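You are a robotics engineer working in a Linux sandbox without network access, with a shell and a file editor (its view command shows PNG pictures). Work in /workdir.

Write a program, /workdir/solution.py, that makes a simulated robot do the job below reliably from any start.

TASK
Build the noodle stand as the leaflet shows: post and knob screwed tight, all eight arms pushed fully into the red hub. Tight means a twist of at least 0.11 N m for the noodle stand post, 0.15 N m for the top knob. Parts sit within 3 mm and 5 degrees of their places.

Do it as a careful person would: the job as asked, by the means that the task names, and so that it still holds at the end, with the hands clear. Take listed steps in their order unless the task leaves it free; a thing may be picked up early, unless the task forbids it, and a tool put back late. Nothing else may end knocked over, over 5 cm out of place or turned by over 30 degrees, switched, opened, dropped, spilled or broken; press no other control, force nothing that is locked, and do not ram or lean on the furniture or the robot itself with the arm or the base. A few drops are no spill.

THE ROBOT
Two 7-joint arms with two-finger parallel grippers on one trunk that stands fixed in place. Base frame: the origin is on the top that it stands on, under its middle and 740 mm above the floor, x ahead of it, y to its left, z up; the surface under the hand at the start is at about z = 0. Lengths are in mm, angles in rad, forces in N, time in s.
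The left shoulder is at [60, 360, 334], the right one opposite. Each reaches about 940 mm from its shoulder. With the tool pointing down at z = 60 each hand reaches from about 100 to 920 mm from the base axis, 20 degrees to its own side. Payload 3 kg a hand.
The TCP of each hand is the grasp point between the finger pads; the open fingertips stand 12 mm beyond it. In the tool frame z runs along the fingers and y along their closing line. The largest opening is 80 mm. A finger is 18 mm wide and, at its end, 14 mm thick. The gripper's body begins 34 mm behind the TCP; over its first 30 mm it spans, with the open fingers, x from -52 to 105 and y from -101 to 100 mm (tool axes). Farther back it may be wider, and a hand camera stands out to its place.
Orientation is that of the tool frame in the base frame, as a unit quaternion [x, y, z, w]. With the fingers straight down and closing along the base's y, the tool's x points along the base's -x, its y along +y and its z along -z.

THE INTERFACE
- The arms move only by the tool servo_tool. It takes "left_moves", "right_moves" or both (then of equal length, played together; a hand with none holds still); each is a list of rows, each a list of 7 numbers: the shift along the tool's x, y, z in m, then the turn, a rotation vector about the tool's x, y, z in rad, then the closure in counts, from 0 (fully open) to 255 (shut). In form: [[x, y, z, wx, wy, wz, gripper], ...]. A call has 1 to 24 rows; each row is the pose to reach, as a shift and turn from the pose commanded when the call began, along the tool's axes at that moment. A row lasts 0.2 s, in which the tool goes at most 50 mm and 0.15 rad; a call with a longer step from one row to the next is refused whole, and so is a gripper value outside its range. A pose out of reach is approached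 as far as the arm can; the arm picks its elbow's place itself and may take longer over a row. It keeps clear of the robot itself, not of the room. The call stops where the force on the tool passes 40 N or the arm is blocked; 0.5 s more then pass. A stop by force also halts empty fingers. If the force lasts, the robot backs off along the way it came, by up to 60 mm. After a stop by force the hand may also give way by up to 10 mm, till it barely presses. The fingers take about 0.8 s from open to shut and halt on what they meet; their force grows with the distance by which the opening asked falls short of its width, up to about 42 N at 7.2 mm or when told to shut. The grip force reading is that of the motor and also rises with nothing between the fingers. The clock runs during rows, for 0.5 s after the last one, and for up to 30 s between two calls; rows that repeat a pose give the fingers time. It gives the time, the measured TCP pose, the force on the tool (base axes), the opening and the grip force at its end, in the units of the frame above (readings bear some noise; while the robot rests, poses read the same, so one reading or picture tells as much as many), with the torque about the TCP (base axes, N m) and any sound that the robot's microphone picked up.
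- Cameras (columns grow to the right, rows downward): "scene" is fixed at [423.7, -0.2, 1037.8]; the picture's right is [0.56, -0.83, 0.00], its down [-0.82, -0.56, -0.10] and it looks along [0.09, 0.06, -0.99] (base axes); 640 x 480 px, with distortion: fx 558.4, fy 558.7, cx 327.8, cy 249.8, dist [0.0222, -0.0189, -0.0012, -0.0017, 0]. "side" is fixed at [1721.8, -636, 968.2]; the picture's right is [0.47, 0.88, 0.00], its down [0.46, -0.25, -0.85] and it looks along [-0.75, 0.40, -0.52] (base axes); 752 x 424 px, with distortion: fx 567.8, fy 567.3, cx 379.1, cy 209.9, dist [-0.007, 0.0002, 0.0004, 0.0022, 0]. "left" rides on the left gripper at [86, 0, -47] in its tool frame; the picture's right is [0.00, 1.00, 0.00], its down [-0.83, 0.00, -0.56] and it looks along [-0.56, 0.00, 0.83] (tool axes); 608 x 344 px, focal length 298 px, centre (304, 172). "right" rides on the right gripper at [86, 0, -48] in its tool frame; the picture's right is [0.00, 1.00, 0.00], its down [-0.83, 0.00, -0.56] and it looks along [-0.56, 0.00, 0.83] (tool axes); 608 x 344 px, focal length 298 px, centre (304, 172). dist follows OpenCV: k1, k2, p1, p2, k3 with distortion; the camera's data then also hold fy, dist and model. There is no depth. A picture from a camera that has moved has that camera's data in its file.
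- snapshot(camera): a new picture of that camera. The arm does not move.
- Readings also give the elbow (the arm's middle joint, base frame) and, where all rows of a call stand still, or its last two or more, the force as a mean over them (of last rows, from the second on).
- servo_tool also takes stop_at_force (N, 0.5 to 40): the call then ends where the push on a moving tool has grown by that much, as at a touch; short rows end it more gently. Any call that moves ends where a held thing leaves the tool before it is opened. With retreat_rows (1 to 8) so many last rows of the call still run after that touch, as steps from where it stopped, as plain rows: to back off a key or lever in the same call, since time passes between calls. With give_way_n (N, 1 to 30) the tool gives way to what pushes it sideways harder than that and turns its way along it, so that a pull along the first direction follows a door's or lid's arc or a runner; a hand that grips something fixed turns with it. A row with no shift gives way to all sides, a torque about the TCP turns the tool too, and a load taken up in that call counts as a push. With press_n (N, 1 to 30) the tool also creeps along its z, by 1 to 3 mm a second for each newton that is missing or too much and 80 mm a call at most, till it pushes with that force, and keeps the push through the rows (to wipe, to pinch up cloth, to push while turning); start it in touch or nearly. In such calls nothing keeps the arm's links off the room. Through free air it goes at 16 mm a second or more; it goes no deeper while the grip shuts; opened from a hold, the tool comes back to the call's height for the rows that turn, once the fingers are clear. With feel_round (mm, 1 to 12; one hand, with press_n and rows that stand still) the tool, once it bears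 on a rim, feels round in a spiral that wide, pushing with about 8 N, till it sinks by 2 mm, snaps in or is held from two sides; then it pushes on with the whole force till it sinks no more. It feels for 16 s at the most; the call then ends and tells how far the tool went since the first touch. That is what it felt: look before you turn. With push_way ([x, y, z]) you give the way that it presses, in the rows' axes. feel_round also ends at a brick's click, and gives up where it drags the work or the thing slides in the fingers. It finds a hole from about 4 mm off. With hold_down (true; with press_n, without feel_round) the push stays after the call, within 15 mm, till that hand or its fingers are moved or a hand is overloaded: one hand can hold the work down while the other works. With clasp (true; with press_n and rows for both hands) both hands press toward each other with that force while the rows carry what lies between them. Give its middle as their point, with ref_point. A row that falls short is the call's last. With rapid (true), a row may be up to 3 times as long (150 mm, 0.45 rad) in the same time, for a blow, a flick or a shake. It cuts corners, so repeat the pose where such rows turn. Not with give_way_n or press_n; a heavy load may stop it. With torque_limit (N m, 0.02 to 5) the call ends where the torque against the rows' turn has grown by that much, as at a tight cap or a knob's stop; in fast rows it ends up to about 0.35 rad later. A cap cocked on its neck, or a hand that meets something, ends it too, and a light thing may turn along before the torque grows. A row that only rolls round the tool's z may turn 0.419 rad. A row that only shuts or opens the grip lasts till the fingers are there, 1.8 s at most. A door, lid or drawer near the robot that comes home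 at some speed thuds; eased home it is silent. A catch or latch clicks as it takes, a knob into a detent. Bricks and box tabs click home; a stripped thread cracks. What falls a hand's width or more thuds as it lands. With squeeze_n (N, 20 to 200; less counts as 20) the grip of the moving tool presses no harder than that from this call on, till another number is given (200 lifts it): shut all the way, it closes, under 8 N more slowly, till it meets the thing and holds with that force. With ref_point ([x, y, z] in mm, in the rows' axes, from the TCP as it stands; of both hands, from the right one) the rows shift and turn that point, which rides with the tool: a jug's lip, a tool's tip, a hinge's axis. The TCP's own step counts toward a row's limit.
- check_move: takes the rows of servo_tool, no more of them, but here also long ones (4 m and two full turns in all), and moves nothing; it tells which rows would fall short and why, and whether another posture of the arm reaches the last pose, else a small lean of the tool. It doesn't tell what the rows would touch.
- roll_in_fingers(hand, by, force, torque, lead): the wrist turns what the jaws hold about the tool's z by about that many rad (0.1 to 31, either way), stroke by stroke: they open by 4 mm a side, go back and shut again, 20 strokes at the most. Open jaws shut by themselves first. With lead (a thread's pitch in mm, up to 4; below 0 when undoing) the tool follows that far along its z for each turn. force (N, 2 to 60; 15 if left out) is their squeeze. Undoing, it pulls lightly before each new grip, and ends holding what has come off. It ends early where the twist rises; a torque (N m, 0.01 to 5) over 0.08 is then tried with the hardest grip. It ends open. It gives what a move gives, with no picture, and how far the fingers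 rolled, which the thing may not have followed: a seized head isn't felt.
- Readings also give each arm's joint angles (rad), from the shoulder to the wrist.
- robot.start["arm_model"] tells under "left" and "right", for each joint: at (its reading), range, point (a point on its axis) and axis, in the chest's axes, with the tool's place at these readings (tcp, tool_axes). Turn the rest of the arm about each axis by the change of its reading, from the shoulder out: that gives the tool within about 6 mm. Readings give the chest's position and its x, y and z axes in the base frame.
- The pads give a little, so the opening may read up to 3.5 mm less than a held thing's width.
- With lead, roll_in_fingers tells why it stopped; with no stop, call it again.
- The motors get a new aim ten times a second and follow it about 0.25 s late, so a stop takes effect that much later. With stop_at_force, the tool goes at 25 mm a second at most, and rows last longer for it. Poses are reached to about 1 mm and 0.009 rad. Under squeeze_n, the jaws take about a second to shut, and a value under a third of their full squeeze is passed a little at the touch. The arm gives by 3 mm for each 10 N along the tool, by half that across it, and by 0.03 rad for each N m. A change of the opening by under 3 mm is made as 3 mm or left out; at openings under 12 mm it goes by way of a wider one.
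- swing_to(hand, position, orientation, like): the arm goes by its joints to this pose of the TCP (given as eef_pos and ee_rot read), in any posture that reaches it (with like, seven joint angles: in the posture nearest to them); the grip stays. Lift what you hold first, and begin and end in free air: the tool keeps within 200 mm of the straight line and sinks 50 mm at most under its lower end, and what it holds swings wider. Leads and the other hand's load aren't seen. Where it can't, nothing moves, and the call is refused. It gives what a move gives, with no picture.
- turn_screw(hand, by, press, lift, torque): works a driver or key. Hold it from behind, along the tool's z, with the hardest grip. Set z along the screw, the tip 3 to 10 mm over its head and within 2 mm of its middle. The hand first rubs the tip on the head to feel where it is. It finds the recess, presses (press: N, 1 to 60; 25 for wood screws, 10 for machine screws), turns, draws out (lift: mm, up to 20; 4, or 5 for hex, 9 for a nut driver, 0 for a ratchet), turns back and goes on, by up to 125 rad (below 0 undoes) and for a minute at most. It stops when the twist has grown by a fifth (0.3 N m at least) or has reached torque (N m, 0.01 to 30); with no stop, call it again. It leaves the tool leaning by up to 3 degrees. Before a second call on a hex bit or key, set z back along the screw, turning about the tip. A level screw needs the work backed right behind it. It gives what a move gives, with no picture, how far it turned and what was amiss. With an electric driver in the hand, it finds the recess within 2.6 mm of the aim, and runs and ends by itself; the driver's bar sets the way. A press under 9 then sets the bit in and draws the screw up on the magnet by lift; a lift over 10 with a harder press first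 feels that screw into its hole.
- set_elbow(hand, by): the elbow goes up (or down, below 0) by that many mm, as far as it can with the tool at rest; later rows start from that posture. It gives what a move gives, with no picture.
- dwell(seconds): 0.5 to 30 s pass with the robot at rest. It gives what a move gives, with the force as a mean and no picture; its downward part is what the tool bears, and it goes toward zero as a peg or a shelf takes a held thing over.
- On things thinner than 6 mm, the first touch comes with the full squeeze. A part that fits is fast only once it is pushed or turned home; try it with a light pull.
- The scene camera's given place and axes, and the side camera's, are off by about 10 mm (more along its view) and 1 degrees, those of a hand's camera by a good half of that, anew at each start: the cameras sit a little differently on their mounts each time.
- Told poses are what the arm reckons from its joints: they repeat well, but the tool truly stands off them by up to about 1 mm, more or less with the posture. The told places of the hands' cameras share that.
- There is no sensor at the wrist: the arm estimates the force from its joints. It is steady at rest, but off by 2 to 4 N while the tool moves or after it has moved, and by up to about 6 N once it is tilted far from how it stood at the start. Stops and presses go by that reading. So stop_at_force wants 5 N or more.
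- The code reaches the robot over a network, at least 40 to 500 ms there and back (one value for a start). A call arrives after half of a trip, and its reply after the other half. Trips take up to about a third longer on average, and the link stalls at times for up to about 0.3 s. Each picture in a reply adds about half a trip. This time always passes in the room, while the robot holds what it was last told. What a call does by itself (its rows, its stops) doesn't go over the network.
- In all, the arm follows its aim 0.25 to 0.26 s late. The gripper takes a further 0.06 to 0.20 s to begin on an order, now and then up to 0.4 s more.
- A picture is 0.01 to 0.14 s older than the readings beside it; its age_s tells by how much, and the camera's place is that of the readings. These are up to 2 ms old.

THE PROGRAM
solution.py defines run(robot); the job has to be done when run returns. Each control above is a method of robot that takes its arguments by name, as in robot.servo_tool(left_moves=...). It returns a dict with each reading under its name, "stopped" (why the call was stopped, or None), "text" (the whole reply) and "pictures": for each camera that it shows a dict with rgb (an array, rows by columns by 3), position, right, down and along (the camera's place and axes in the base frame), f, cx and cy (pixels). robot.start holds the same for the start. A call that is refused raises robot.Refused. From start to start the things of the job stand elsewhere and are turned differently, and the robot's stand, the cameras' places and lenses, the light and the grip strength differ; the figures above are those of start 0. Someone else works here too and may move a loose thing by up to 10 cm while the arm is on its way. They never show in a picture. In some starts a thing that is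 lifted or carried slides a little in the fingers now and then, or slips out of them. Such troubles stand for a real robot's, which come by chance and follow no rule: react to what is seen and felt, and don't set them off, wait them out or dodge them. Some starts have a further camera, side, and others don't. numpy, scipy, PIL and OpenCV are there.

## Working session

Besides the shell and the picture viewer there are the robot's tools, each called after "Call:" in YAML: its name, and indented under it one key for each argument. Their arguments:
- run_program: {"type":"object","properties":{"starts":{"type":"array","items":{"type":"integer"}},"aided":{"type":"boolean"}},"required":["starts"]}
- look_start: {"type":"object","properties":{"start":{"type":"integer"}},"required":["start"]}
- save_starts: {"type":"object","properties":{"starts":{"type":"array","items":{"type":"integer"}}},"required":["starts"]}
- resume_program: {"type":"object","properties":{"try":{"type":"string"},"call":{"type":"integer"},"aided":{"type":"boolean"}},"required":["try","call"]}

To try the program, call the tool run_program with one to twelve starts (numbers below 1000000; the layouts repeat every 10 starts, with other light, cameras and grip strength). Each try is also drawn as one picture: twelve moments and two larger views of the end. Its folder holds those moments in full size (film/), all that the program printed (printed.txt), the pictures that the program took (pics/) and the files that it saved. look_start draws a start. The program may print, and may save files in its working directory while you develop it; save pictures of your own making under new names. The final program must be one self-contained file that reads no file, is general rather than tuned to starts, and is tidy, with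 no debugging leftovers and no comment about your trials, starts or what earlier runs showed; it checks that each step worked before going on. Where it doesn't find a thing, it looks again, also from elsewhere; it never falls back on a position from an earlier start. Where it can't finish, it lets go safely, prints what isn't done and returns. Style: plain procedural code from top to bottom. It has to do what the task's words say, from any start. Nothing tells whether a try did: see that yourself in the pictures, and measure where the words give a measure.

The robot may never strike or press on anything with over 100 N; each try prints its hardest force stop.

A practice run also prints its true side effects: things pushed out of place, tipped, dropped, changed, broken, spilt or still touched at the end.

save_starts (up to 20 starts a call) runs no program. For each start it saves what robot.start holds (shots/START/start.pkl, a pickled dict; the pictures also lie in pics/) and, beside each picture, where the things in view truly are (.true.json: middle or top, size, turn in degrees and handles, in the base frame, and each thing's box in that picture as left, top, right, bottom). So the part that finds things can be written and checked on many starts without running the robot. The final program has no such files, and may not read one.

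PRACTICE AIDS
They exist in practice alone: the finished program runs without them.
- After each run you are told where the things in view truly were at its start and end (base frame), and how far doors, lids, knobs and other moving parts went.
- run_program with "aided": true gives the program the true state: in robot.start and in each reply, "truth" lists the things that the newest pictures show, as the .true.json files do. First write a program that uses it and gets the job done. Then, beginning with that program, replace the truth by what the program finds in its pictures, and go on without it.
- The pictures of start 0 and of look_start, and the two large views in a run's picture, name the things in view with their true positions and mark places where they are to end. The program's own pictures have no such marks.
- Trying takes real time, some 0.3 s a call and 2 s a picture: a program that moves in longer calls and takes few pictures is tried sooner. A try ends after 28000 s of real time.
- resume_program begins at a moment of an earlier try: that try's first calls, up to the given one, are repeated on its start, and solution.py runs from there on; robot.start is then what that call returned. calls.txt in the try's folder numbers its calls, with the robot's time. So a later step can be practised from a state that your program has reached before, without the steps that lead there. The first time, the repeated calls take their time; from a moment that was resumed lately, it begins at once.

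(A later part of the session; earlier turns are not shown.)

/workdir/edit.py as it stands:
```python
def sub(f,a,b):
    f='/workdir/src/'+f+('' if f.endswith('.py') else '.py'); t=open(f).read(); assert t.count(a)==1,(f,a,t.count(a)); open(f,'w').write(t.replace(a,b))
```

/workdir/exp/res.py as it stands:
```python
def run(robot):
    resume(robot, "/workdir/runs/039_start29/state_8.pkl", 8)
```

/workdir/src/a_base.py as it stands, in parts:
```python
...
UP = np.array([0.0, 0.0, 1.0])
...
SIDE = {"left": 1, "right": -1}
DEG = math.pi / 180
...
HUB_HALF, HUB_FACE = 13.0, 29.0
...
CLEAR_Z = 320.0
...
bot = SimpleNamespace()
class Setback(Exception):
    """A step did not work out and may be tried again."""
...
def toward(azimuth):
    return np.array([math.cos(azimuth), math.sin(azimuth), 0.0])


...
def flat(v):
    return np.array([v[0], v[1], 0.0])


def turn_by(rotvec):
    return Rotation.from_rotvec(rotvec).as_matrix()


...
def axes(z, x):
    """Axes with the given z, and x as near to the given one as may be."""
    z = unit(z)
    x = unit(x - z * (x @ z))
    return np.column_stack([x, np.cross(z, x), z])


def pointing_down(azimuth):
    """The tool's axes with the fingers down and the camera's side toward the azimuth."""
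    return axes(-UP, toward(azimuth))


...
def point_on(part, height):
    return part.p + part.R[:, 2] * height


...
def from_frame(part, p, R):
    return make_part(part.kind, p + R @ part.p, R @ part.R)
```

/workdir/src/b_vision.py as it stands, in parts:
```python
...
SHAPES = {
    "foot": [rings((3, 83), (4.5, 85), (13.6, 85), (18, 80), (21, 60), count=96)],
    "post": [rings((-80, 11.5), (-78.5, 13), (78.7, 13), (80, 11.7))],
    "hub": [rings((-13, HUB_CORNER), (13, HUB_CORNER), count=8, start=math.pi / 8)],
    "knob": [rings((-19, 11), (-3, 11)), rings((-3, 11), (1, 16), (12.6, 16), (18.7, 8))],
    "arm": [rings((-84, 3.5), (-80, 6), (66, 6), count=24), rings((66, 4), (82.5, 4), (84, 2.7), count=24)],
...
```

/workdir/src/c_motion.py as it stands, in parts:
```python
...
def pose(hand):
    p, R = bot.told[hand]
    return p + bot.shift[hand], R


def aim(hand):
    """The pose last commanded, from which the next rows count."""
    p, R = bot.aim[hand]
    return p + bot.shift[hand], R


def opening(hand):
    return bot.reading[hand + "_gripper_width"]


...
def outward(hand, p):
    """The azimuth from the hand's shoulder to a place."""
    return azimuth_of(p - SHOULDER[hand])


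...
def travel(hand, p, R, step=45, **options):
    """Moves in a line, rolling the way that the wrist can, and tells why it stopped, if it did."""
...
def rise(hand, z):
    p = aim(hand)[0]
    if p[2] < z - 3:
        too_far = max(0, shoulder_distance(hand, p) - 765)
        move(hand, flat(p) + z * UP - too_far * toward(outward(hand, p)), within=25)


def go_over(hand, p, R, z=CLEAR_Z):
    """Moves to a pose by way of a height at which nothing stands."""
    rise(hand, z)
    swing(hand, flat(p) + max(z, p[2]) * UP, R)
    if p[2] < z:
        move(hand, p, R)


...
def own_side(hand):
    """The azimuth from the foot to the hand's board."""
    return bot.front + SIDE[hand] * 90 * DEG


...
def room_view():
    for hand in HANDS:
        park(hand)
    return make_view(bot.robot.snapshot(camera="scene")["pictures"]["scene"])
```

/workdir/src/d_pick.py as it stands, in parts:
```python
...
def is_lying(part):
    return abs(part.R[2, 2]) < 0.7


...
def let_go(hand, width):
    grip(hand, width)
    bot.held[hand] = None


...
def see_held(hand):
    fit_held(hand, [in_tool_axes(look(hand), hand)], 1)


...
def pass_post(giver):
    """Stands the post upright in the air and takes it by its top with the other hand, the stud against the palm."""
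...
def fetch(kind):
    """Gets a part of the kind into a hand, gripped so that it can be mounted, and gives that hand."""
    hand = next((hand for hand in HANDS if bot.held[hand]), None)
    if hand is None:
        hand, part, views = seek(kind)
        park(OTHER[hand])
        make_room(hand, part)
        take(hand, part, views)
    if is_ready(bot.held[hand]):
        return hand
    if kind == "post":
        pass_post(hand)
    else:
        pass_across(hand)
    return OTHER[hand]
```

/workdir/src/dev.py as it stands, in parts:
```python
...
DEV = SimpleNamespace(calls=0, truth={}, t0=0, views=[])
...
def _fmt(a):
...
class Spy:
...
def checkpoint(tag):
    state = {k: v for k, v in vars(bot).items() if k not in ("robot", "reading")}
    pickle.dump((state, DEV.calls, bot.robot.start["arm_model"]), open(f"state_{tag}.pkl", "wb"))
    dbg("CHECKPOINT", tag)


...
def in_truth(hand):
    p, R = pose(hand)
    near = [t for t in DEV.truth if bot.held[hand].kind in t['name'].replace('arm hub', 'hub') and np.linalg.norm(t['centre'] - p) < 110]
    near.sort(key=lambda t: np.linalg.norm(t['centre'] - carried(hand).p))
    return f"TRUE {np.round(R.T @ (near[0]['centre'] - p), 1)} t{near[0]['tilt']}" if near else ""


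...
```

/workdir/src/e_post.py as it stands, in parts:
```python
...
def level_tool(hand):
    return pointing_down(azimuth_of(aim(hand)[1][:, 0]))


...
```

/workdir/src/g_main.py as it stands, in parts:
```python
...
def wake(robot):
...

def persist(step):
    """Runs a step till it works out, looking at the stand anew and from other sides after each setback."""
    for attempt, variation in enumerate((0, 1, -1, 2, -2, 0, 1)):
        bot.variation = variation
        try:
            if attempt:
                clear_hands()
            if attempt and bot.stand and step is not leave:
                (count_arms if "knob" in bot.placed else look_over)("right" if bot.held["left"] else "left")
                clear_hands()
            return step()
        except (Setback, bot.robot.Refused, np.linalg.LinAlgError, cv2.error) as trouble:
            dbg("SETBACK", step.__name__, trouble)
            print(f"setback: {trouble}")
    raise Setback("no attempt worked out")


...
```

```bash
cd /workdir && cat src/f_arms.py; cat exp/drop.py; cat build.py
```

```text
# ---------------------------------------------------------------- arms

def hole_azimuth(hole):
    return azimuth_of(bot.stand.R[:, 0]) + hole * 45 * DEG


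def seated_arm(hole):
    """An arm that is fully in its hole, where it droops a little."""
    way = toward(hole_azimuth(hole))
    axis = unit(0.04 * UP - way)
    return make_part("arm", bot.stand.p + HUB_FACE * way - (ARM_HALF - TENON) * axis, axes(axis, UP))


def butt_offsets(arm, views):
    """For each view that shows the arm's butt end, how much farther out it lies than it should."""
    for view in views:
        points, miss, slope, clear, _ = find_edges(arm, view, 8)
        rate = -slope @ arm.R[:, 2]
        end = ((points - arm.p) @ arm.R[:, 2] < 1 - ARM_HALF) & (rate * np.linalg.norm(arm.p - view.p) > 0.35 * view.f)
        if end.any():
            yield np.median(np.where(clear[end] > 0.5, miss[end] / rate[end], TENON))


def see_arm(hole, views):
    """Tells how well an arm fits what the views show at a hole, and how far it stands out."""
    seated = seated_arm(hole)
    views = [covered(view, bot.stand, on_stand("knob", KNOB_MIDDLE)) for view in views]
    seen = fit(seated, views, (3, 3, 0.5), (0.005, 0.005, 0.04))
    seen.p += seen.R[:, 2] * ((seated.p - seen.p) @ seen.R[:, 2])
    return np.mean([match(seen, view)[0] for view in views]), min(butt_offsets(seen, views), default=0.0)


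def count_arms(hand):
    """Looks at the stand from two sides and notes, for each filled hole, how far its arm stands out."""
    first, place = look_over(hand, 110), bot.stand.p
    views = [first, look_over(hand, 40)]
    first.p = first.p + bot.stand.p - place
    seen = {hole: see_arm(hole, views) for hole in range(8)}
    bot.arms = {hole: gap for hole, (score, gap) in seen.items() if score > 0.45}
    dbg("count", [(hole, round(score, 2), round(float(gap), 1)) for hole, (score, gap) in seen.items()])
    inserted()


def next_holes():
    """The free holes that complete the first cross, or else all free holes."""
    free = [hole for hole in range(8) if hole not in bot.arms]
    return [hole for hole in free if all((hole - other) % 2 == 0 for other in bot.arms)] or free


def room_for(hand, p, R, angle=0.0):
    """How far a hand that points down at p, and its wrist, keep from the stand, were that turned by the angle."""
    points = np.array([bot.stand.p + HUB_FACE * toward(n * 45 * DEG) for n in range(8)]
                      + [bot.stand.p + r * toward(hole_azimuth(hole) - angle)
                         for hole in bot.arms for r in range(50, 190, 15)])
    x, y, _ = ((points - p) @ pointing_down(azimuth_of(R[:, 0]))).T
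    ahead, aside, _ = ((points - p + 207 * R[:, 2]) @ pointing_down(outward(hand, p))).T
    return min(np.maximum(abs(x - 25) - 85, abs(y) - 102).min(),
               np.maximum(abs(ahead + 98) - 63, abs(aside * SIDE[hand] - 22) - 110).min(), 15.0)


def make_room(hand, part):
    """Turns the stand if one of its arms lies in the way of the hand that is to come down on a part."""
    p, R, _ = grip_pose(hand, part)
    for _ in range(4 if bot.arms else 0):
        angle = max(np.arange(0, 360, 5) * DEG, key=lambda turn: room_for(hand, p, R, turn))
        dbg("room", room_for(hand, p, R), angle / DEG, room_for(hand, p, R, angle))
        if room_for(hand, p, R, angle) < -10:
            raise Setback(f"the {part.kind} lies too near the stand")
        if room_for(hand, p, R, angle) < room_for(hand, p, R) + 8:
            return
        turn_stand(hand, angle)
        count_arms(hand)


def entry_turn(holder):
    """How far the way into the hub has to turn from straight across the holding hand for the other one to reach."""
    hand, away = OTHER[holder], outward(holder, bot.stand.p)
    turns = SIDE[hand] * np.arange(0, 37, 4) * DEG
    return min(turns, key=lambda turn: max(710, shoulder_distance(hand, bot.stand.p + 180 * toward(away + turn))))


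def present_hole(holder, wanted):
    """Turns one of the wanted holes to where the other hand can get at it, and gives that hole."""
    for _ in range(6):
        count_arms(holder)
        goal = outward(holder, bot.stand.p) + entry_turn(holder)
        angles = {hole: (hole_azimuth(hole) - goal + 7 * DEG) % (2 * math.pi) - 7 * DEG for hole in wanted()}
        if not angles:
            raise Setback("the stand's arms are not as they were")
        hole = min(angles, key=angles.get)
        if angles[hole] < 7 * DEG:
            return hole
        turn_stand(holder, angles[hole])
    raise Setback("the stand does not turn")


def hold_stand(holder):
    """Grips the knob with the hand leaning back as far as its wrist allows, which leaves room for the other one."""
    p = flat(bot.stand.p) + KNOB_HEAD * UP
    away = toward(outward(holder, p))
    R = axes(away * math.tan((28 + shoulder_distance(holder, p) / 30) * DEG) - UP, UP)
    grip(holder, 70)
    swing(holder, p - 55 * away + 95 * UP, R)
    if not can_reach(holder, p, R):
        dbg("backing off")
        place = aim(OTHER[holder])[0]
        move(OTHER[holder], place + 45 * unit(flat(place - p)), within=25)
    move(holder, p - 30 * R[:, 2], R)
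    move(holder, p, R)
    grip(holder, 0)
    check_grip(holder, "knob")


def leave_stand(holder):
    grip(holder, 70)
    p, R = aim(holder)
    move(holder, p - 60 * R[:, 2] + 45 * UP, within=25)


def side_view(hand):
    """The other hand's view of the arm before its hole, set right by the hub; gives how well that shows, too."""
    view = covered(look(OTHER[hand]), on_stand("knob", KNOB_MIDDLE), *map(seated_arm, bot.arms))
    hub = fit(bot.stand, [view], (2, 2, 2), FIXED, (6, 4, 3, 2, 2))
    dbg("side", hub, hub.p - bot.stand.p)
    view.hidden += finger_hulls(hand, view)
    view.p = view.p + bot.stand.p - hub.p
    return in_tool_axes(view, hand), hub.score


def top_view(hand):
    """The holding hand's view of the arm before its hole; wood does not show against the foot."""
    view = look(OTHER[hand])
    see_stand(view)
    return in_tool_axes(covered(view, on_stand("foot", 0)), hand)


def has_tipped(hand):
    """Whether the arm has tipped in the fingers so far that it would pass under the hub; it looks thinner then."""
    held = bot.held[hand]
    seen = fit(held, [top_view(hand)], (1, 3, 0.3), (0.02, 0.2, 0.02), (7, 5, 3, 2, 2))
    dbg("droop", point_on(seen, ARM_HALF)[2] - point_on(held, ARM_HALF)[2], seen.score)
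    return abs(point_on(seen, ARM_HALF)[2] - point_on(held, ARM_HALF)[2]) > 13 + 4 * abs(bot.variation)


def before_hole(hand, hole, tip, above=0):
    """The tool's pose with the held arm in line with the hole and its tip that far from the hub's middle."""
    azimuth = hole_azimuth(hole)
    p = bot.stand.p + (tip + ARM_HALF) * toward(azimuth) + (above + int(bot.variation / 2)) * UP
    return carry_pose(hand, p, -toward(azimuth), pointing_down(azimuth))


def line_up(hand, hole):
    """Brings the arm before its hole while the other hand watches from the side, and gives that hand's view.

    A low view tells the arm's height best; a higher one helps against glare or a background like wood.
    """
    holder = OTHER[hand]
    target = bot.stand.p + 50 * toward(hole_azimuth(hole))
    across = outward(holder, bot.stand.p) + SIDE[holder] * 105 * DEG + entry_turn(holder) / 2
    for elevation, least_score in ((20, 0.62), (34, 0.58), (42, 0.55), (28, 0.45)):
        move(holder, *look_pose(target, across, (elevation + 2 * bot.variation) * DEG, 330), within=25)
        if elevation == 20:
            rise(hand, HUB_MIDDLE + 55)
            move(hand, *before_hole(hand, hole, 100, 55))
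        for tip in (100, 92):
            move(hand, *before_hole(hand, hole, tip))
            view, hub_score = side_view(hand)
            held = held_pose(hand, [view], 1)
            if min(held.score, hub_score + 0.15) < least_score:
                break
            bot.held[hand] = held
        else:
            return view
    raise Setback("the arm is not seen from the side")


def slide_in(hand, hole):
    """Lines the held arm up with a hole, has the other hand hold the stand, and pushes the arm home."""
    def tip_distance():
        return np.linalg.norm(flat(point_on(carried(hand), ARM_HALF) - bot.stand.p))

    side = line_up(hand, hole)
    hold_stand(OTHER[hand])
    move(hand, *before_hole(hand, hole, 40))
    fit_held(hand, [side, top_view(hand)], 3)
    dbg("front", point_on(carried(hand), ARM_HALF) - bot.stand.p)
    move(hand, *before_hole(hand, hole, 34))
    travel(hand, *before_hole(hand, hole, 19), step=1.5, stop_at_force=7)
    dbg("entered", tip_distance())
    if tip_distance() > 23 or has_tipped(hand):
        move(hand, *before_hole(hand, hole, 92))
        leave_stand(OTHER[hand])
        raise Setback("the arm does not go into the hole")
    push_home(hand, hole, before_hole(hand, hole, SEAT - 4)[0])
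    dbg("pushed", tip_distance())
    let_go(hand, 40)


def push_home(hand, hole, p):
    """Pushes toward the hub, to p and a little farther if need be, till the hand feels the arm seated."""
    way = toward(hole_azimuth(hole))
    R = aim(hand)[1]
    for farther in (0, 2, 4, 6):
        stopped = travel(hand, p - farther * way, R, step=2)
        dbg("push", farther, np.array(bot.reading[hand + "_contact_force"]) @ way)
        if stopped or np.array(bot.reading[hand + "_contact_force"]) @ way > 6:
            return


def push_butt(hand, hole):
    """Pushes an arm that sits in its hole home with the shut fingers."""
    way, R = toward(hole_azimuth(hole)), pointing_down(hole_azimuth(hole))
    touch = bot.stand.p + (SEAT + 2 * ARM_HALF + 9) * way - 6 * UP
    set_opening(hand, 0)
    go_over(hand, touch + 25 * way, R)
    push_home(hand, hole, touch - 3 * way)
    move(hand, touch + 25 * way, R)
    set_opening(hand, 40)


def mount_arm():
    if len(bot.arms) == 8:
        return
    bring_back()
    hand = fetch("arm")
    holder, p = OTHER[hand], aim(hand)[0]
    away = flat(p - bot.stand.p)
    move(hand, p + max(0, 325 - np.linalg.norm(away)) * unit(away), within=25)
    hole = present_hole(holder, next_holes)
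    slide_in(hand, hole)
    rise(hand, HUB_MIDDLE + 50)
    park(hand)
    view = look(holder)
    see_stand(view)
    score = see_arm(hole, [view])[0]
    dbg("mounted", hole, score)
    inserted()
    leave_stand(holder)
    if score < 0.45:
        raise Setback("the arm did not stay in its hole")
    bot.arms[hole] = 0.0


def standing_out():
    """The holes whose arms seem to stand out; an arm that was felt to be home a second time is doubted less."""
    return [hole for hole, gap in bot.arms.items() if gap > (4.0 if hole in bot.pushed_again else 1.9)]


def check_arms():
    """Tells whether all eight arms are fully in; if one stands out, pushes it home."""
    park("right")
    count_arms("left")
    suspects = standing_out()
    if suspects:
        hole = present_hole("left", lambda: suspects)
        hold_stand("left")
        push_butt("right", hole)
        bot.pushed_again.add(hole)
        park("right")
        leave_stand("left")
    return len(bot.arms) == 8 and not suspects
KIND = "knob"
def run(robot):
    robot = Spy(robot)
    rng = np.random.default_rng(int(abs(robot.start["left_eef_pos"][0]) * 10))
    wake(robot)
    persist(survey)
    checkpoint(1)
    def get():
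        return fetch(KIND)
    for trial in range(3):
        hand = persist(get)
        place = flat(bot.stand.p) + rng.uniform(110, 140) * toward(own_side(hand) + rng.choice([-1, 1]) * rng.uniform(40, 60) * DEG)
        R = pointing_down(outward(hand, place) + SIDE[hand] * rng.uniform(60, 200) * DEG)
        go_over(hand, place + 150 * UP, R)
        see_held(hand)
        print("held", _fmt(bot.held[hand]), in_truth(hand))
        move(hand, place + rng.uniform(45, 60) * UP, R @ turn_by((0, 40 * DEG * np.sign((R @ turn_by((0, 0.5, 0)))[2, 0]), 0)))
        let_go(hand, 70)
        rise(hand, CLEAR_Z)
        room_view()
        print("dropped", np.round(place), [(t["centre"], t["tilt"], t["yaw"]) for t in DEV.truth if KIND in t["name"]])
        bot.hints[KIND] = []
    hand = persist(get)
    see_held(hand)
    print("held", _fmt(bot.held[hand]), in_truth(hand))
"""build.py dev EXPFILE | final"""
import sys,glob,re
parts=sorted(glob.glob('/workdir/src/[a-z]_*.py'))
text='\n'.join(open(f).read().rstrip('\n')+'\n' for f in parts)
if sys.argv[1]=='dev':
    text+=open('/workdir/src/dev.py').read()+'\n\n'+open(sys.argv[2]).read()
else:
    text=''.join(l for l in text.splitlines(True) if not re.match(r'\s*(dbg|truth|checkpoint|inserted)\(',l))
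open('/workdir/solution.py','w').write(text)
compile(text,'solution.py','exec'); print(len(text.splitlines()),'lines')
```

```bash
cd /workdir && cat src/b_vision.py; cat src/dev.py
```

```text
# ---------------------------------------------------------------- seeing

def rings(*profile, count=48, start=0.0):
    """Corner points of a convex body of revolution, from (height, radius) pairs."""
    angle = start + np.arange(count) * 2 * math.pi / count
    return np.vstack([np.column_stack([r * np.cos(angle), r * np.sin(angle), np.full(count, float(h))])
                      for h, r in profile])


HUB_CORNER = HUB_FACE / math.cos(math.pi / 8)
SHAPES = {
    "foot": [rings((3, 83), (4.5, 85), (13.6, 85), (18, 80), (21, 60), count=96)],
    "post": [rings((-80, 11.5), (-78.5, 13), (78.7, 13), (80, 11.7))],
    "hub": [rings((-13, HUB_CORNER), (13, HUB_CORNER), count=8, start=math.pi / 8)],
    "knob": [rings((-19, 11), (-3, 11)), rings((-3, 11), (1, 16), (12.6, 16), (18.7, 8))],
    "arm": [rings((-84, 3.5), (-80, 6), (66, 6), count=24), rings((66, 4), (82.5, 4), (84, 2.7), count=24)],
}
# The stand is known by foot and post, later by its crown: the hub's outline and that of its top face.
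SHAPES["stand"] = SHAPES["foot"] + [SHAPES["post"][0] + (BOSS_TOP + POST_HALF) * UP]
SHAPES["crown"] = SHAPES["hub"] + [SHAPES["hub"][0][8:]]
# Least and greatest length and width of a part's patch, laid on the table.
PATCH_SIZES = {"foot": (145, 215, 140, 195), "post": (135, 200, 19, 42), "hub": (46, 100, 26, 80),
               "knob": (24, 70, 22, 46), "arm": (130, 200, 6, 19)}


def make_view(picture):
    """A picture with its colours measured against the grey of the table, and its camera."""
    rgb = picture["rgb"].astype(np.float32)
    some = cv2.blur(rgb, (5, 5))[::4, ::4].reshape(-1, 3) + 1e-3
    red, green, blue = some.T
    grey = (green > 90) & (green < 225) & (abs(red / green - 0.98) < 0.11) & (abs(blue / green - 0.94) < 0.13)
    if grey.sum() > 200:
        rgb *= 180 / np.median(some[grey], axis=0)
    red, green, blue = cv2.split(rgb)
    R = np.column_stack([picture["right"], picture["down"], picture["along"]])
    return SimpleNamespace(p=np.array(picture["position"], float), R=turn_by(turn_of(R)), f=picture["f"],
                           centre=np.array([picture["cx"], picture["cy"]]) - 0.5, rgb=rgb, hidden=[],
                           wood=green - blue + 0.15 * (red - green), red=red - 1.25 * green + 0.25 * blue)


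def remounted(view, mount):
    """The view with its camera shifted (mount[:3]) and turned (mount[3:]) along its own axes."""
    return SimpleNamespace(**{**vars(view), "p": view.p + view.R @ mount[:3], "R": view.R @ turn_by(mount[3:])})


def project(view, points):
    local = (points - view.p) @ view.R
    return local[..., :2] / np.maximum(local[..., 2:], 5.0) * view.f + view.centre


def on_level(view, pixels, z):
    rays = np.column_stack([(pixels - view.centre) / view.f, np.ones(len(pixels))]) @ view.R.T
    return view.p + rays * ((z - view.p[2]) / np.minimum(rays[:, 2:], -1e-3))


def sample(image, pixels):
    return map_coordinates(image, [pixels[..., 1], pixels[..., 0]], order=1, mode="nearest")


def hull_of(pixels):
    """The convex hull of pixels: its corners' numbers, its corners and its sides' outward normals."""
    index = cv2.convexHull(pixels.astype(np.float32), returnPoints=False)[:, 0]
    corners = pixels[index]
    sides = np.roll(corners, -1, axis=0) - corners
    normals = np.column_stack([sides[:, 1], -sides[:, 0]]) / (np.linalg.norm(sides, axis=1, keepdims=True) + 1e-9)
    return index, corners, normals


def outside(pixels, hull, margin):
    _, corners, normals = hull
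    return (pixels @ normals.T - np.sum(corners * normals, axis=1)).max(axis=1) > margin


def hulls_of(part, view):
    return [hull_of(project(view, piece @ part.R.T + part.p)) for piece in SHAPES[part.kind]]


def covered(view, *parts):
    """The view without what lies before or behind the parts."""
    return SimpleNamespace(**{**vars(view), "hidden": view.hidden + [h for p in parts for h in hulls_of(p, view)]})


def outline(part, view):
    """Points on the part's outline that the view should show, their normals, and what share they are of it."""
    hulls = hulls_of(part, view)
    points, normals, total = [], [], 0
    for piece, hull in zip(SHAPES[part.kind], hulls):
        index, corners, normal = hull
        lengths = np.linalg.norm(np.roll(corners, -1, axis=0) - corners, axis=1)
        ends = np.cumsum(lengths)
        along = np.arange(0.5, ends[-1], max(2.5, ends[-1] / 600))
        side = np.searchsorted(ends, along)
        share = (1 - (ends[side] - along) / lengths[side])[:, None]
        world = piece[index] @ part.R.T + part.p
        depth = np.maximum((world - view.p) @ view.R[:, 2], 5.0)[:, None]
        a, b = (1 - share) / depth[side], share / np.roll(depth, -1, axis=0)[side]
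        point = (a * world[side] + b * np.roll(world, -1, axis=0)[side]) / (a + b)
        pixels = project(view, point)
        keep = np.ones(len(point), bool)
        for other in hulls:
            if other is not hull and part.kind != "crown":
                keep &= outside(pixels, other, 1.0)
        total += keep.sum()
        keep &= np.all((pixels > 3) & (pixels < np.array(view.wood.shape[::-1]) - 4), axis=1)
        for other in view.hidden:
            keep &= outside(pixels, other, 3.0)
        points.append(point[keep])
        normals.append(normal[side][keep])
    points = np.vstack(points)
    return points, np.vstack(normals), len(points) / max(total, 1)


def find_edges(part, view, reach):
    """Seeks the part's edge across its outline, up to reach pixels away.

    Gives the outline's points, the pixels by which the edge lies farther out, how that changes
    when a point moves, how clear each edge is (0 to 1) and the share of the outline in view.
    """
    points, normals, shown = outline(part, view)
    steps = np.arange(-reach - 1.5, reach + 1.51, 0.25)
    lines = project(view, points)[:, None] + normals[:, None] * steps[None, :, None]
    colour = view.red if part.kind in ("hub", "crown") else view.wood
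    fall = -4 * gaussian_filter1d(sample(colour, lines), 3, axis=1, order=1)
    peaks = (fall[:, 1:-1] >= fall[:, :-2]) & (fall[:, 1:-1] > fall[:, 2:])
    merit = np.where(peaks, fall[:, 1:-1] * np.exp(-(steps[1:-1] / reach) ** 2), -1.0)
    row, best = np.arange(len(points)), merit.argmax(axis=1) + 1
    before, top, after = fall[row, best - 1], fall[row, best], fall[row, best + 1]
    miss = steps[best] + 0.125 * np.clip((before - after) / np.minimum(before - 2 * top + after, -1e-6), -1, 1)
    clear = np.clip((top - 1.5) / 3.5, 0, 1) * (merit[row, best - 1] > 0)
    local = (points - view.p) @ view.R
    inward = -np.sum(normals * local[:, :2], axis=1) / local[:, 2]
    slope = (np.column_stack([normals, inward]) * view.f / local[:, 2:]) @ view.R.T
    return points, miss, slope, clear, shown


def edge_weights(miss, clear, reach):
    return clear / (1 + (miss / max(0.4, reach / 3)) ** 2)


def match(part, view):
    """The share of the part's visible outline that lies on an edge, and the share that is visible."""
    _, miss, _, clear, shown = find_edges(part, view, 2.5)
    return (float(np.mean(clear * np.exp(-(miss / 1.2) ** 2))) if len(miss) > 8 else 0.0), shown


def fit(part, views, shift=(15, 15, 15), turn=(0.2, 0.2, 0.2), reaches=(9, 6, 4, 3, 2, 2)):
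    """Moves the part till its outline lies on the edges in all views.

    shift and turn tell how far off the given pose may be, along and about the base's axes.
    """
    stiffness = np.diag(4 / (np.concatenate([shift, turn]) + 1e-5) ** 2)
    moved, fitted = np.zeros(6), make_part(part.kind, part.p, part.R)
    for reach in reaches:
        normal, pull = stiffness.copy(), -stiffness @ moved
        for view in views:
            points, miss, slope, clear, _ = find_edges(fitted, view, reach)
            J = np.hstack([slope, np.cross(points - fitted.p, slope)])
            weighted = J.T * edge_weights(miss, clear, reach)
            normal += weighted @ J
            pull += weighted @ miss
        moved += np.linalg.solve(normal, pull)
        fitted = make_part(part.kind, part.p + moved[:3], turn_by(moved[3:]) @ part.R)
    fitted.score = min(match(fitted, view)[0] for view in views)
    return fitted


# How far a fit may turn a part: about the vertical only, or not at all.
LEVEL, FIXED = (0, 0, 0.3), (0, 0, 0)


def patches(view, kind):
    """Middles and long directions of the patches that have about the part's colour and size."""
    colour = cv2.GaussianBlur(view.red if kind == "hub" else view.wood, (0, 0), 0.7)
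    shortest, longest, narrowest, widest = PATCH_SIZES[kind]
    found = []
    for level in (36, 48) if kind == "hub" else (29, 23, 36, 44):
        mask = colour > level
        if kind == "hub":
            mask &= view.wood < 0.45 * view.red
        for contour in cv2.findContours(mask.astype(np.uint8), cv2.RETR_LIST, cv2.CHAIN_APPROX_NONE)[0]:
            if len(contour) < 20:
                continue
            rim = on_level(view, contour[:, 0].astype(float), 24.0)[:, :2].astype(np.float32)
            (x, y), (length, width), angle = cv2.minAreaRect(rim)
            if length < width:
                length, width, angle = width, length, angle + 90
            middle = np.array([x, y, 0.0])
            if (shortest < length < longest and narrowest < width < widest
                    and cv2.contourArea(rim) > 0.55 * length * width
                    and all(np.linalg.norm(middle - other) > 8 for other, _ in found)):
                found.append((middle, angle * DEG))
    return found


def brass_is_at_bottom(post, view):
    """Brass is far less blue than wood."""
    facing = axes(post.R[:, 2], view.p - post.p)
    band = np.array([(13 * math.cos(a), 13 * math.sin(a), h) for a in np.linspace(-0.9, 0.9, 9) for h in (69, 73, 77)])
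    blueness = []
    for end in (-1, 1):
        pixels = project(view, (band * (1, 1, end)) @ facing.T + post.p)
        blueness.append(np.median(sample(view.rgb[..., 2], pixels) / (sample(view.rgb[..., 1], pixels) + 1)))
    return blueness[0] < blueness[1]


def best_pose(kind, middle, direction, views):
    """Tries the ways in which a part may rest on the patch of the first view and gives the one that fits best."""
    def at(z):
        return on_level(views[0], project(views[0], middle + 24 * UP)[None], z)[0]

    def lying(azimuth):
        return axes(toward(azimuth), UP)

    if kind == "foot":
        guesses = [(make_part(kind, at(11) - 11 * UP, np.eye(3)), FIXED)]
    elif kind in ("arm", "post"):
        guesses = [(make_part(kind, at(24), lying(direction + a)), (0.05, 0.05, 0.1)) for a in (0, math.pi)]
    elif kind == "hub":
        guesses = [(make_part(kind, at(20), axes(UP, toward(a * DEG))), LEVEL) for a in (0, 15, 30)]
        guesses += [(make_part(kind, at(33), lying(direction + a * DEG)), LEVEL) for a in range(0, 180, 30)]
    else:
        guesses = [(make_part(kind, at(24), axes(z, toward(0))), FIXED) for z in (UP, -UP)]
        guesses += [(make_part(kind, at(20), lying(a * DEG)), (0.1, 0.1, 0.3)) for a in range(0, 360, 45)]
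    fits = []
    for guess, turn in guesses:
        first = fit(guess, views[:1], (15, 15, 3), turn, (12, 8, 5, 3))
        fits.append(fit(first, views, (20, 20, 20), turn, (12, 9, 6, 4, 3, 2, 2)))
    part = max(fits, key=lambda one: one.score)
    if kind == "post" and not brass_is_at_bottom(part, views[0]):
        part.R = part.R * (1, -1, -1)
    return part


def detect(kind, views, least_score=0.55):
    """All parts of a kind that rest on the table or on low things and show in all views."""
    found = []
    for middle, direction in patches(views[0], kind):
        part = best_pose(kind, middle, direction, views)
        if part.score > least_score and -25 < part.p[2] < 70:
            found.append(part)
    found.sort(key=lambda part: -part.score)
    return [part for n, part in enumerate(found) if all(np.linalg.norm(part.p - q.p) > 9 for q in found[:n])]



# ================================================================ development only
import pickle, os, sys, time, traceback
np.set_printoptions(precision=2, suppress=True, linewidth=170)
DEV = SimpleNamespace(calls=0, truth={}, t0=0, views=[])


LOG = open("log.txt", "w", buffering=1)


def log(*args):
    print(*args, file=LOG)


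def _fmt(a):
    if isinstance(a, SimpleNamespace) and hasattr(a, "kind"):
        return f"<{a.kind} {np.round(a.p, 1).tolist()} " + (f"yaw{azimuth_of(a.R[:, 0]) / DEG:.1f}" if a.kind in ("hub", "crown") and a.R[2, 2] > .999 else f"z{np.round(a.R[:, 2], 3).tolist()}") + f" s{a.score:.2f}>"
    if isinstance(a, (list, tuple)):
        return "[" + ", ".join(map(_fmt, a)) + "]"
    if isinstance(a, float):
        return f"{a:.3f}"
    return str(a)


def dbg(*args):
    log(f"@{DEV.calls}", *map(_fmt, args))


def truth(*names):
    for t in DEV.truth:
        if any(n in t["name"] for n in names):
            log("      truth", t["name"], t["centre"], t["yaw"], t["tilt"], t["foot_top_z"])


class Spy:
    def __init__(self, robot):
        self._r, self.start, self.Refused = robot, robot.start, robot.Refused

    def __getattr__(self, name):
        def call(**kw):
            r = getattr(self._r, name)(**kw)
            DEV.calls += 1
            DEV.truth = r.get("truth", DEV.truth)
            y = {k: t["yaw"] for t in r.get("truth", []) for k in ("foot", "post", "knob") if k in t["name"] and t["tilt"] < 5}
            if len(y) == 3 and "knob" in getattr(bot, "placed", ()):
                rel = round(wrap(y["post"] - y["foot"], 360)), round(wrap(y["knob"] - y["post"], 360))
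                if rel != getattr(DEV, "rel", None):
                    log(f"@{DEV.calls} REL {rel[0]} {rel[1]}")
                DEV.rel = rel
            for h in HANDS:
                if h + "_joint angles" in r:
                    q = np.array(r[h + "_joint angles"])
                    lim = np.array(bot.robot.start["arm_model"][h]["range"])
                    m = np.minimum(q - lim[:, 0], lim[:, 1] - q)
                    if (h + "_moves" in kw or kw.get("hand") == h) and (m.min() < 0.08 or abs(q[2]) > 0.9):
                        log(f"@{DEV.calls} EDGE {h} j{m.argmin() + 1} {m.min():.2f} q3 {q[2]:.2f} in",
                            *[f.name for f in traceback.extract_stack()[-6:-1] if f.name not in ("play", "travel", "move")])
            if name == "snapshot":
                pic = r["pictures"][kw["camera"]]
                log(f"   {DEV.calls} snap {kw['camera']}")
                os.makedirs("meta", exist_ok=True)
                pickle.dump((kw["camera"], pic, {k: v for k, v in bot.reading.items() if k not in ("pictures", "truth", "arm_model")},
                             dict(bot.mount), dict(bot.shift), r.get("truth"), dict(bot.camera)), open(f"meta/{DEV.calls:03d}.pkl", "wb")) if KEEP_VIEWS else None
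            elif "time_s" in r:
                for h in HANDS:
                    if h + "_moves" in kw or kw.get("hand") == h or name == "dwell":
                        extra = [l for l in r["text"].split("\n") if l and not l.startswith(("left_", "right_", "chest", "time_s", "left joints", "right joints"))]
                        opts = {k: v for k, v in kw.items() if not k.endswith("_moves") and k not in ("push_way", "position", "orientation", "like")} if name == "servo_tool" else name
                        log(f"   {DEV.calls} {r['time_s']} {h[0]}{len(kw.get(h + '_moves', []))} {r[h + '_eef_pos']} F{r[h + '_contact_force']} T{r[h + '_wrist_torque']}"
                              f" w{r[h + '_gripper_width']} q{r[h + '_joint angles'][2]},{r[h + '_joint angles'][4]},{r[h + '_joint angles'][5]},{r[h + '_joint angles'][6]}", opts or "", "|", " / ".join(extra)[:330])
            return r
        return call


def checkpoint(tag):
    state = {k: v for k, v in vars(bot).items() if k not in ("robot", "reading")}
    pickle.dump((state, DEV.calls, bot.robot.start["arm_model"]), open(f"state_{tag}.pkl", "wb"))
    dbg("CHECKPOINT", tag)


def restore(robot, path):
    state, DEV.calls, model = pickle.load(open(path, "rb"))
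    vars(bot).update(state)
    if bot.stand.kind == "hub":
        bot.stand.kind = "crown"
    bot.robot = Spy(robot)
    bot.robot.start = {**robot.start, "arm_model": model}
    bot.reading = robot.start
    if "left_eef_pos" not in robot.start:
        bot.reading = bot.robot.dwell(seconds=0.5)
        DEV.calls -= 1


KEEP_VIEWS = True


def inserted():
    hub = [t for t in DEV.truth if 'hub' in t['name']]
    if not hub:
        return
    c, out = np.array(hub[0]['centre']), []
    for t in DEV.truth:
        if 'drying' in t['name'] and t['centre'][2] > 100:
            d = np.array(t['centre']) - c
            out.append(f"az{azimuth_of(d) / DEG:.1f} r{np.hypot(*d[:2]):.1f} z{t['centre'][2]:.0f} t{t['tilt']}")
    log("      ARMS hub", c, hub[0]['yaw'], hub[0]['tilt'], "|", "; ".join(out))


def in_truth(hand):
    p, R = pose(hand)
    near = [t for t in DEV.truth if bot.held[hand].kind in t['name'].replace('arm hub', 'hub') and np.linalg.norm(t['centre'] - p) < 110]
    near.sort(key=lambda t: np.linalg.norm(t['centre'] - carried(hand).p))
    return f"TRUE {np.round(R.T @ (near[0]['centre'] - p), 1)} t{near[0]['tilt']}" if near else ""


real_run = run


def resume(robot, path, first):
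    def skip():
        pass
    restore(robot, path)
    globals()["wake"] = lambda robot: None
    keep = checkpoint
    globals()["checkpoint"] = lambda tag: keep(tag) if tag > first else None
    for name in ("survey", "mount_post", "mount_hub", "mount_knob")[:first]:
        globals()[name] = skip
    real_run(robot)
```

```bash
cd /workdir && cat edit.py && cat res.sh sm.sh && ls runs | tail -3 && python3 - <<'E'
from edit import sub
sub('d_pick', '''LYING_GRIPS = {"arm": (-36, 28, 6), "post": (0, 46, 13), "knob": (-14, 48, 15)}''',
 '''LYING_GRIPS = {"arm": (-36, 28, 6), "post": (0, 46, 13), "knob": (-16, 48, 15), "hub": (0, 76, HUB_FACE)}''')
sub('d_pick', '''            return point_on(part, 8), axes(-axis, -UP)''', '''            return point_on(part, 11 if is_lying(held) else 8), axes(-axis, -UP)''')
sub('d_pick', '''    return held.kind == "hub" or held.R[2, 2] < -0.6
''', '''    return not is_lying(held) if held.kind == "hub" else held.R[2, 2] < -0.6


def put_down(hand, lean=0.0):
    """Lowers a held part onto the hand's board, or as near to it as it touches down, and lets go."""
    R = pointing_down(own_side(hand)) @ turn_by((0, lean, 0))
    part = from_frame(bot.held[hand], np.zeros(3), R)
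    depth = -min((piece @ part.R.T + part.p)[:, 2].min() for piece in SHAPES[part.kind])
    p = flat(bot.stand.p) + 310 * toward(own_side(hand)) + (max(depth, 12) + 10) * UP
    go_over(hand, p + 45 * UP, R)
    travel(hand, p, R, step=3, stop_at_force=5)
    let_go(hand, opening(hand) + 16)
''')
E
grep -n "put_down" src/*.py
```

```text
def sub(f,a,b):
    f='/workdir/src/'+f+('' if f.endswith('.py') else '.py'); t=open(f).read(); assert t.count(a)==1,(f,a,t.count(a)); open(f,'w').write(t.replace(a,b))
#!/bin/bash
# res.sh RUN STEP : build a resume from checkpoint STEP of RUN
d=$(ls -d /workdir/runs/$1*)
cat > /workdir/exp/res.py <<E
def run(robot):
    resume(robot, "$d/state_$2.pkl", $2)
E
cd /workdir && python3 build.py dev exp/res.py; basename $d; grep "CHECKPOINT $2\$" $d/log.txt
#!/bin/bash
# sm.sh RUN : one-line summaries
for d in /workdir/runs/$1*; do echo "== $(basename $d) last: $(grep CHECKPOINT $d/log.txt | tail -1)  pecks $(grep -c ' peck ' $d/log.txt) entries $(grep -c ' entered ' $d/log.txt) pushes $(grep -c ' pushed ' $d/log.txt) butts $(grep -c ' butt' $d/log.txt)"
grep -E "SETBACK|refused" $d/log.txt | cut -c1-${2:-170} | head -8
grep ARMS $d/log.txt | tail -1 | sed -e 's/az[-0-9.]* //g' -e 's/ *ARMS//'; done
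for d in /workdir/runs/$1*; do echo -n "$(basename $d): back $(grep -c 'backing off' $d/log.txt) reach $(grep -c 'of reach' $d/log.txt) EDGE:"; grep EDGE $d/log.txt | awk '{k=$3" "($5<0.08?$4:"q3")" "$(NF-1)"/"$NF; c[k]++} END{for(k in c) printf " %s x%d;",k,c[k]}'; echo; done
069_start2
069_start5
069_start9
src/d_pick.py:321:def put_down(hand, lean=0.0):
src/g_main.py:31:def put_down(hand):
src/g_main.py:73:            put_down(hand)
```

```bash
cd /workdir && python3 - <<'E'
from edit import sub
sub('d_pick', '''def put_down(hand, lean=0.0):
    """Lowers a held part onto the hand's board, or as near to it as it touches down, and lets go."""
    R = pointing_down(own_side(hand)) @ turn_by((0, lean, 0))
    part = from_frame(bot.held[hand], np.zeros(3), R)
    depth = -min((piece @ part.R.T + part.p)[:, 2].min() for piece in SHAPES[part.kind])
    p = flat(bot.stand.p) + 310 * toward(own_side(hand)) + (max(depth, 12) + 10) * UP
''', '''def put_down(hand, place, R):
    """Lowers a held part to the height of a board, or as near to it as it touches down, and lets go."""
    part = from_frame(bot.held[hand], np.zeros(3), R)
    depth = -min((piece @ part.R.T + part.p)[:, 2].min() for piece in SHAPES[part.kind])
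    p = flat(place) + (max(depth, 12) + 10) * UP
''')
sub('d_pick', '''    if kind == "post":
        pass_post(hand)
''', '''    if kind == "hub":
        p, R = aim(hand)
        put_down(hand, p, R @ turn_by((0, 45 * DEG, 0)))
        raise Setback("the hub stood on its edge and had to be tipped over")
    if kind == "post":
        pass_post(hand)
''')
t=open('src/g_main.py').read()
a=t.index('def put_down(hand):'); b=t.index('def persist')
open('src/g_main.py','w').write(t[:a]+t[b:])
sub('g_main','''            put_down(hand)
''','''            put_down(hand, bot.stand.p + 310 * toward(own_side(hand)), level_tool(hand))
''')
E
cat > exp/drop2.py <<'E'
def run(robot):
    robot = Spy(robot)
    rng = np.random.default_rng(int(abs(robot.start["left_eef_pos"][0]) * 10))
    wake(robot)
    persist(survey)
    checkpoint(1)
    def attempt(f):
        try:
            f()
        except Setback as e:
            print("HARNESS", e)
    def report(kind):
        rise(hand, CLEAR_Z)
        room_view()
        print("dropped", np.round(place), [(t["centre"], t["tilt"], t["yaw"]) for t in DEV.truth if kind in t["name"]])
        bot.hints[kind] = []
    def get():
        return fetch(kind)
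    kind = "hub"
    for trial in range(2):
        hand = persist(get)
        place = flat(bot.stand.p) + rng.uniform(150, 170) * toward(own_side(hand) - SIDE[hand] * rng.uniform(45, 60) * DEG)
        az = outward(hand, place) + SIDE[hand] * 20 * DEG
        R = pointing_down(az)
        go_over(hand, place + 200 * UP, R)
        see_held(hand)
        print("held", _fmt(bot.held[hand]), in_truth(hand))
        R2 = R @ turn_by((0, 76 * DEG, 0))
        travel(hand, place + 200 * UP, R2)
        travel(hand, place + 90 * UP, R2)
        print(travel(hand, place + 42 * UP, R2, step=3, stop_at_force=6), pose(hand)[0])
        let_go(hand, 80)
        travel(hand, pose(hand)[0] + 100 * UP, R2)
        travel(hand, pose(hand)[0] + 100 * UP, R)
        report(kind)
    hand = persist(get)
    see_held(hand)
    print("held", _fmt(bot.held[hand]), in_truth(hand))
    persist(leave)
    kind = "knob"
    for trial in range(2):
        hand = persist(get)
        place = flat(bot.stand.p) + rng.uniform(130, 160) * toward(own_side(hand) + rng.choice([-1, 1]) * rng.uniform(40, 60) * DEG)
        R = pointing_down(outward(hand, place) + SIDE[hand] * rng.uniform(40, 120) * DEG)
        go_over(hand, place + 150 * UP, R)
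        see_held(hand)
        print("held", _fmt(bot.held[hand]), in_truth(hand))
        travel(hand, place + 42 * UP, R @ turn_by((0, 45 * DEG, 0)))
        let_go(hand, 70)
        report(kind)
    hand = persist(get)
    see_held(hand)
    print("held", _fmt(bot.held[hand]), in_truth(hand))
E
python3 build.py dev exp/drop2.py
```

```text
1741 lines
```

Call:
run_program:
  starts: [2,5,9]
  aided: true

```text
start 2: the program crashed; ended at 769 s after 511 calls; force stops 0; side effects: nt hub on the floor; picture: runs/070_start2/film.png
truly, at the start (base frame, mm): noodle stand foot middle [572.0, -129.0, 20.0], turned 12.0 degrees; arm hub middle [404.0, 126.0, 22.0], turned 178.0 degrees; drying arm middle [627.0, -393.0, 23.0], turned -1.0 degrees; drying arm middle [585.0, -392.0, 23.0], turned -1.0 degrees; drying arm middle [543.0, -391.0, 23.0], turned -1.0 degrees; drying arm middle [501.0, -390.0, 23.0], turned -1.0 degrees; drying arm middle [619.0, 148.0, 23.0], turned -180.0 degrees; drying arm middle [577.0, 148.0, 23.0], turned -180.0 degrees; drying arm middle [535.0, 148.0, 23.0], turned -180.0 degrees; drying arm middle [493.0, 148.0, 23.0], turned -180.0 degrees; noodle stand post middle [440.0, -398.0, 30.0], turned -1.0 degrees; top knob middle [418.0, 270.0, 28.0], turned -94.0 degrees; right noodle board middle [513.0, 152.0, 11.0], turned 90.0 degrees; left noodle board middle [521.0, -395.0, 13.0], turned 89.0 degrees; noodle stand leaflet middle [218.0, -46.0, 133.0], turned 94.0 degrees
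truly, at the end (base frame, mm): noodle stand foot middle [572.0, -129.0, 20.0], turned 12.0 degrees; arm hub middle [555.0, -202.0, -727.0], turned 102.0 degrees; drying arm middle [627.0, -393.0, 23.0], turned -1.0 degrees; drying arm middle [585.0, -392.0, 23.0], turned -1.0 degrees; drying arm middle [543.0, -391.0, 23.0], turned -1.0 degrees; drying arm middle [501.0, -390.0, 23.0], turned -1.0 degrees; drying arm middle [619.0, 148.0, 23.0], turned -180.0 degrees; drying arm middle [577.0, 148.0, 23.0], turned -180.0 degrees; drying arm middle [535.0, 148.0, 23.0], turned -180.0 degrees; drying arm middle [493.0, 148.0, 23.0], turned -180.0 degrees; noodle stand post middle [440.0, -398.0, 30.0], turned -1.0 degrees; top knob middle [418.0, 270.0, 28.0], turned -94.0 degrees; left noodle board middle [521.0, -395.0, 13.0], turned 89.0 degrees; small yellow t-shirt middle [167.0, -580.0, 38.0], its own corners (two of the hem, then the upper outer ends) [[166.0, -568.0, 27.0], [153.0, -586.0, 5.0], [226.0, -602.0, 5.0], [85.0, -620.0, 7.0]], the middle of its top edge [160.0, -641.0, 5.0], 18% lying open; ironing basket middle [170.0, -587.0, 23.0], turned 180.0 degrees
held <hub [-0.6, -0.9, 3.5] z[-0.023, -0.009, -1.0] s0.96> TRUE [-0.7  0.5  4. ] t0
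stopped in row 6 (left hand): the arm was blocked (upper arm on something outside); the commanded pose is now the measured one [694.7  -46.3  192.12]
dropped [698. -40.   0.] [([555.0, -202.0, -727.0], 180, 102.0)]
setback: no loose hub is to be seen
setback: no loose hub is to be seen
setback: no loose hub is to be seen
setback: no loose hub is to be seen
setback: no loose hub is to be seen
setback: no loose hub is to be seen
setback: no loose hub is to be seen
Traceback (most recent call last):
  File "solution.py", line 1709, in run
    hand = persist(get)
  File "solution.py", line 1519, in persist
    raise Setback("no attempt worked out")
<run_path>.Setback: no attempt worked out

start 5: the program crashed; ended at 389 s after 229 calls; force stops 0; side effects: none; picture: runs/070_start5/film.png
truly, at the start (base frame, mm): noodle stand foot middle [508.0, -111.0, 20.0], turned 106.0 degrees; arm hub middle [346.0, 123.0, 22.0], turned 93.0 degrees; drying arm middle [571.0, -371.0, 23.0], turned 0.0 degrees; drying arm middle [529.0, -371.0, 23.0], turned 0.0 degrees; drying arm middle [487.0, -371.0, 23.0], turned 0.0 degrees; drying arm middle [445.0, -371.0, 23.0], turned 0.0 degrees; drying arm middle [571.0, 151.0, 23.0], turned -180.0 degrees; drying arm middle [529.0, 151.0, 23.0], turned -180.0 degrees; drying arm middle [487.0, 151.0, 23.0], turned -180.0 degrees; drying arm middle [445.0, 151.0, 23.0], turned -180.0 degrees; noodle stand post middle [384.0, -380.0, 30.0], turned 0.0 degrees; top knob middle [389.0, 232.0, 28.0], turned -155.0 degrees; left noodle board middle [465.0, -375.0, 13.0], turned 90.0 degrees; right noodle board middle [465.0, 155.0, 11.0], turned 90.0 degrees
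truly, at the end (base frame, mm): noodle stand foot middle [508.0, -111.0, 20.0], turned 106.0 degrees; arm hub middle [597.0, -2.0, 18.0], turned 76.0 degrees; drying arm middle [571.0, -371.0, 23.0], turned 0.0 degrees; drying arm middle [529.0, -371.0, 23.0], turned 0.0 degrees; drying arm middle [487.0, -371.0, 23.0], turned 0.0 degrees; drying arm middle [445.0, -371.0, 23.0], turned 0.0 degrees; drying arm middle [571.0, 151.0, 23.0], turned 180.0 degrees; drying arm middle [529.0, 151.0, 23.0], turned 180.0 degrees; drying arm middle [487.0, 151.0, 23.0], turned 180.0 degrees; drying arm middle [445.0, 151.0, 23.0], turned 180.0 degrees; noodle stand post middle [384.0, -380.0, 30.0], turned 0.0 degrees; top knob middle [389.0, 232.0, 28.0], turned -155.0 degrees; right noodle board middle [465.0, 155.0, 11.0], turned 90.0 degrees; left noodle board middle [465.0, -375.0, 13.0], turned 90.0 degrees; noodle stand leaflet middle [174.0, -30.0, 133.0], turned 86.0 degrees; small yellow t-shirt middle [117.0, -579.0, 38.0], its own corners (two of the hem, then the upper outer ends) [[117.0, -568.0, 27.0], [103.0, -586.0, 5.0], [176.0, -602.0, 5.0], [35.0, -620.0, 7.0]], the middle of its top edge [110.0, -641.0, 5.0], 18% lying open
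held <hub [-0.3, -0.7, 2.8] z[0.002, -0.004, -1.0] s0.95> TRUE [-1.  -0.7  3.8] t0
stopped in row 17 (left hand): the force on the tool changed by as much as was asked; the commanded pose now lies on the row's line, as far along as the tool got [622.9   -3.    47.93]
dropped [623.  -4.   0.] [([619.0, -2.0, 29.0], 90, 77.0)]
setback: the hub stood on its edge and had to be tipped over
setback: the hub is no longer where it was
setback: the hub is no longer where it was
setback: the hub is no longer where it was
setback: the hub is no longer where it was
setback: the hub is no longer where it was
setback: the hub is no longer where it was
Traceback (most recent call last):
  File "solution.py", line 1709, in run
    hand = persist(get)
  File "solution.py", line 1519, in persist
    raise Setback("no attempt worked out")
<run_path>.Setback: no attempt worked out

start 9: the program crashed; ended at 728 s after 511 calls; force stops 0; side effects: nt hub on the floor; picture: runs/070_start9/film.png
truly, at the start (base frame, mm): noodle stand foot middle [582.0, -100.0, 20.0], turned 108.0 degrees; arm hub middle [437.0, 113.0, 22.0], turned 75.0 degrees; drying arm middle [621.0, -371.0, 23.0], turned 0.0 degrees; drying arm middle [579.0, -371.0, 23.0], turned 0.0 degrees; drying arm middle [537.0, -371.0, 23.0], turned 0.0 degrees; drying arm middle [495.0, -371.0, 23.0], turned 0.0 degrees; drying arm middle [621.0, 151.0, 23.0], turned -180.0 degrees; drying arm middle [579.0, 151.0, 23.0], turned -180.0 degrees; drying arm middle [537.0, 151.0, 23.0], turned -180.0 degrees; drying arm middle [495.0, 151.0, 23.0], turned -180.0 degrees; noodle stand post middle [434.0, -380.0, 30.0], turned 0.0 degrees; top knob middle [455.0, 219.0, 28.0], turned 100.0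 degrees; right noodle board middle [515.0, 155.0, 11.0], turned 90.0 degrees; left noodle board middle [515.0, -375.0, 13.0], turned 90.0 degrees
truly, at the end (base frame, mm): noodle stand foot middle [582.0, -100.0, 20.0], turned 108.0 degrees; arm hub middle [1119.0, -22.0, -727.0], turned 147.0 degrees; drying arm middle [621.0, -371.0, 23.0], turned 0.0 degrees; drying arm middle [579.0, -371.0, 23.0], turned 0.0 degrees; drying arm middle [537.0, -371.0, 23.0], turned 0.0 degrees; drying arm middle [495.0, -371.0, 23.0], turned 0.0 degrees; drying arm middle [621.0, 151.0, 23.0], turned -180.0 degrees; drying arm middle [579.0, 151.0, 23.0], turned -180.0 degrees; drying arm middle [537.0, 151.0, 23.0], turned -180.0 degrees; drying arm middle [495.0, 151.0, 23.0], turned -180.0 degrees; noodle stand post middle [434.0, -380.0, 30.0], turned 0.0 degrees; top knob middle [455.0, 219.0, 28.0], turned 100.0 degrees; left noodle board middle [515.0, -375.0, 13.0], turned 90.0 degrees; small yellow t-shirt middle [167.0, -579.0, 38.0], its own corners (two of the hem, then the upper outer ends) [[167.0, -568.0, 27.0], [153.0, -586.0, 5.0], [226.0, -602.0, 5.0], [85.0, -620.0, 7.0]], the middle of its top edge [160.0, -641.0, 5.0], 18% lying open; ironing basket middle [170.0, -587.0, 23.0], turned -180.0 degrees
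held <hub [-0.5, -0.6, 4.0] z[-0.013, -0.003, -1.0] s0.99> TRUE [-1.   0.1  4.3] t0
stopped in row 3 (left hand): the arm was blocked (upper arm on something outside); the commanded pose is now the measured one [724.2  -13.7  197.81]
dropped [726. -11.   0.] [([1119.0, -22.0, -727.0], 180, 147.0)]
setback: no loose hub is to be seen
setback: no loose hub is to be seen
setback: no loose hub is to be seen
setback: no loose hub is to be seen
setback: no loose hub is to be seen
setback: no loose hub is to be seen
setback: no loose hub is to be seen
Traceback (most recent call last):
  File "solution.py", line 1709, in run
    hand = persist(get)
  File "solution.py", line 1519, in persist
    raise Setback("no attempt worked out")
<run_path>.Setback: no attempt worked out
```

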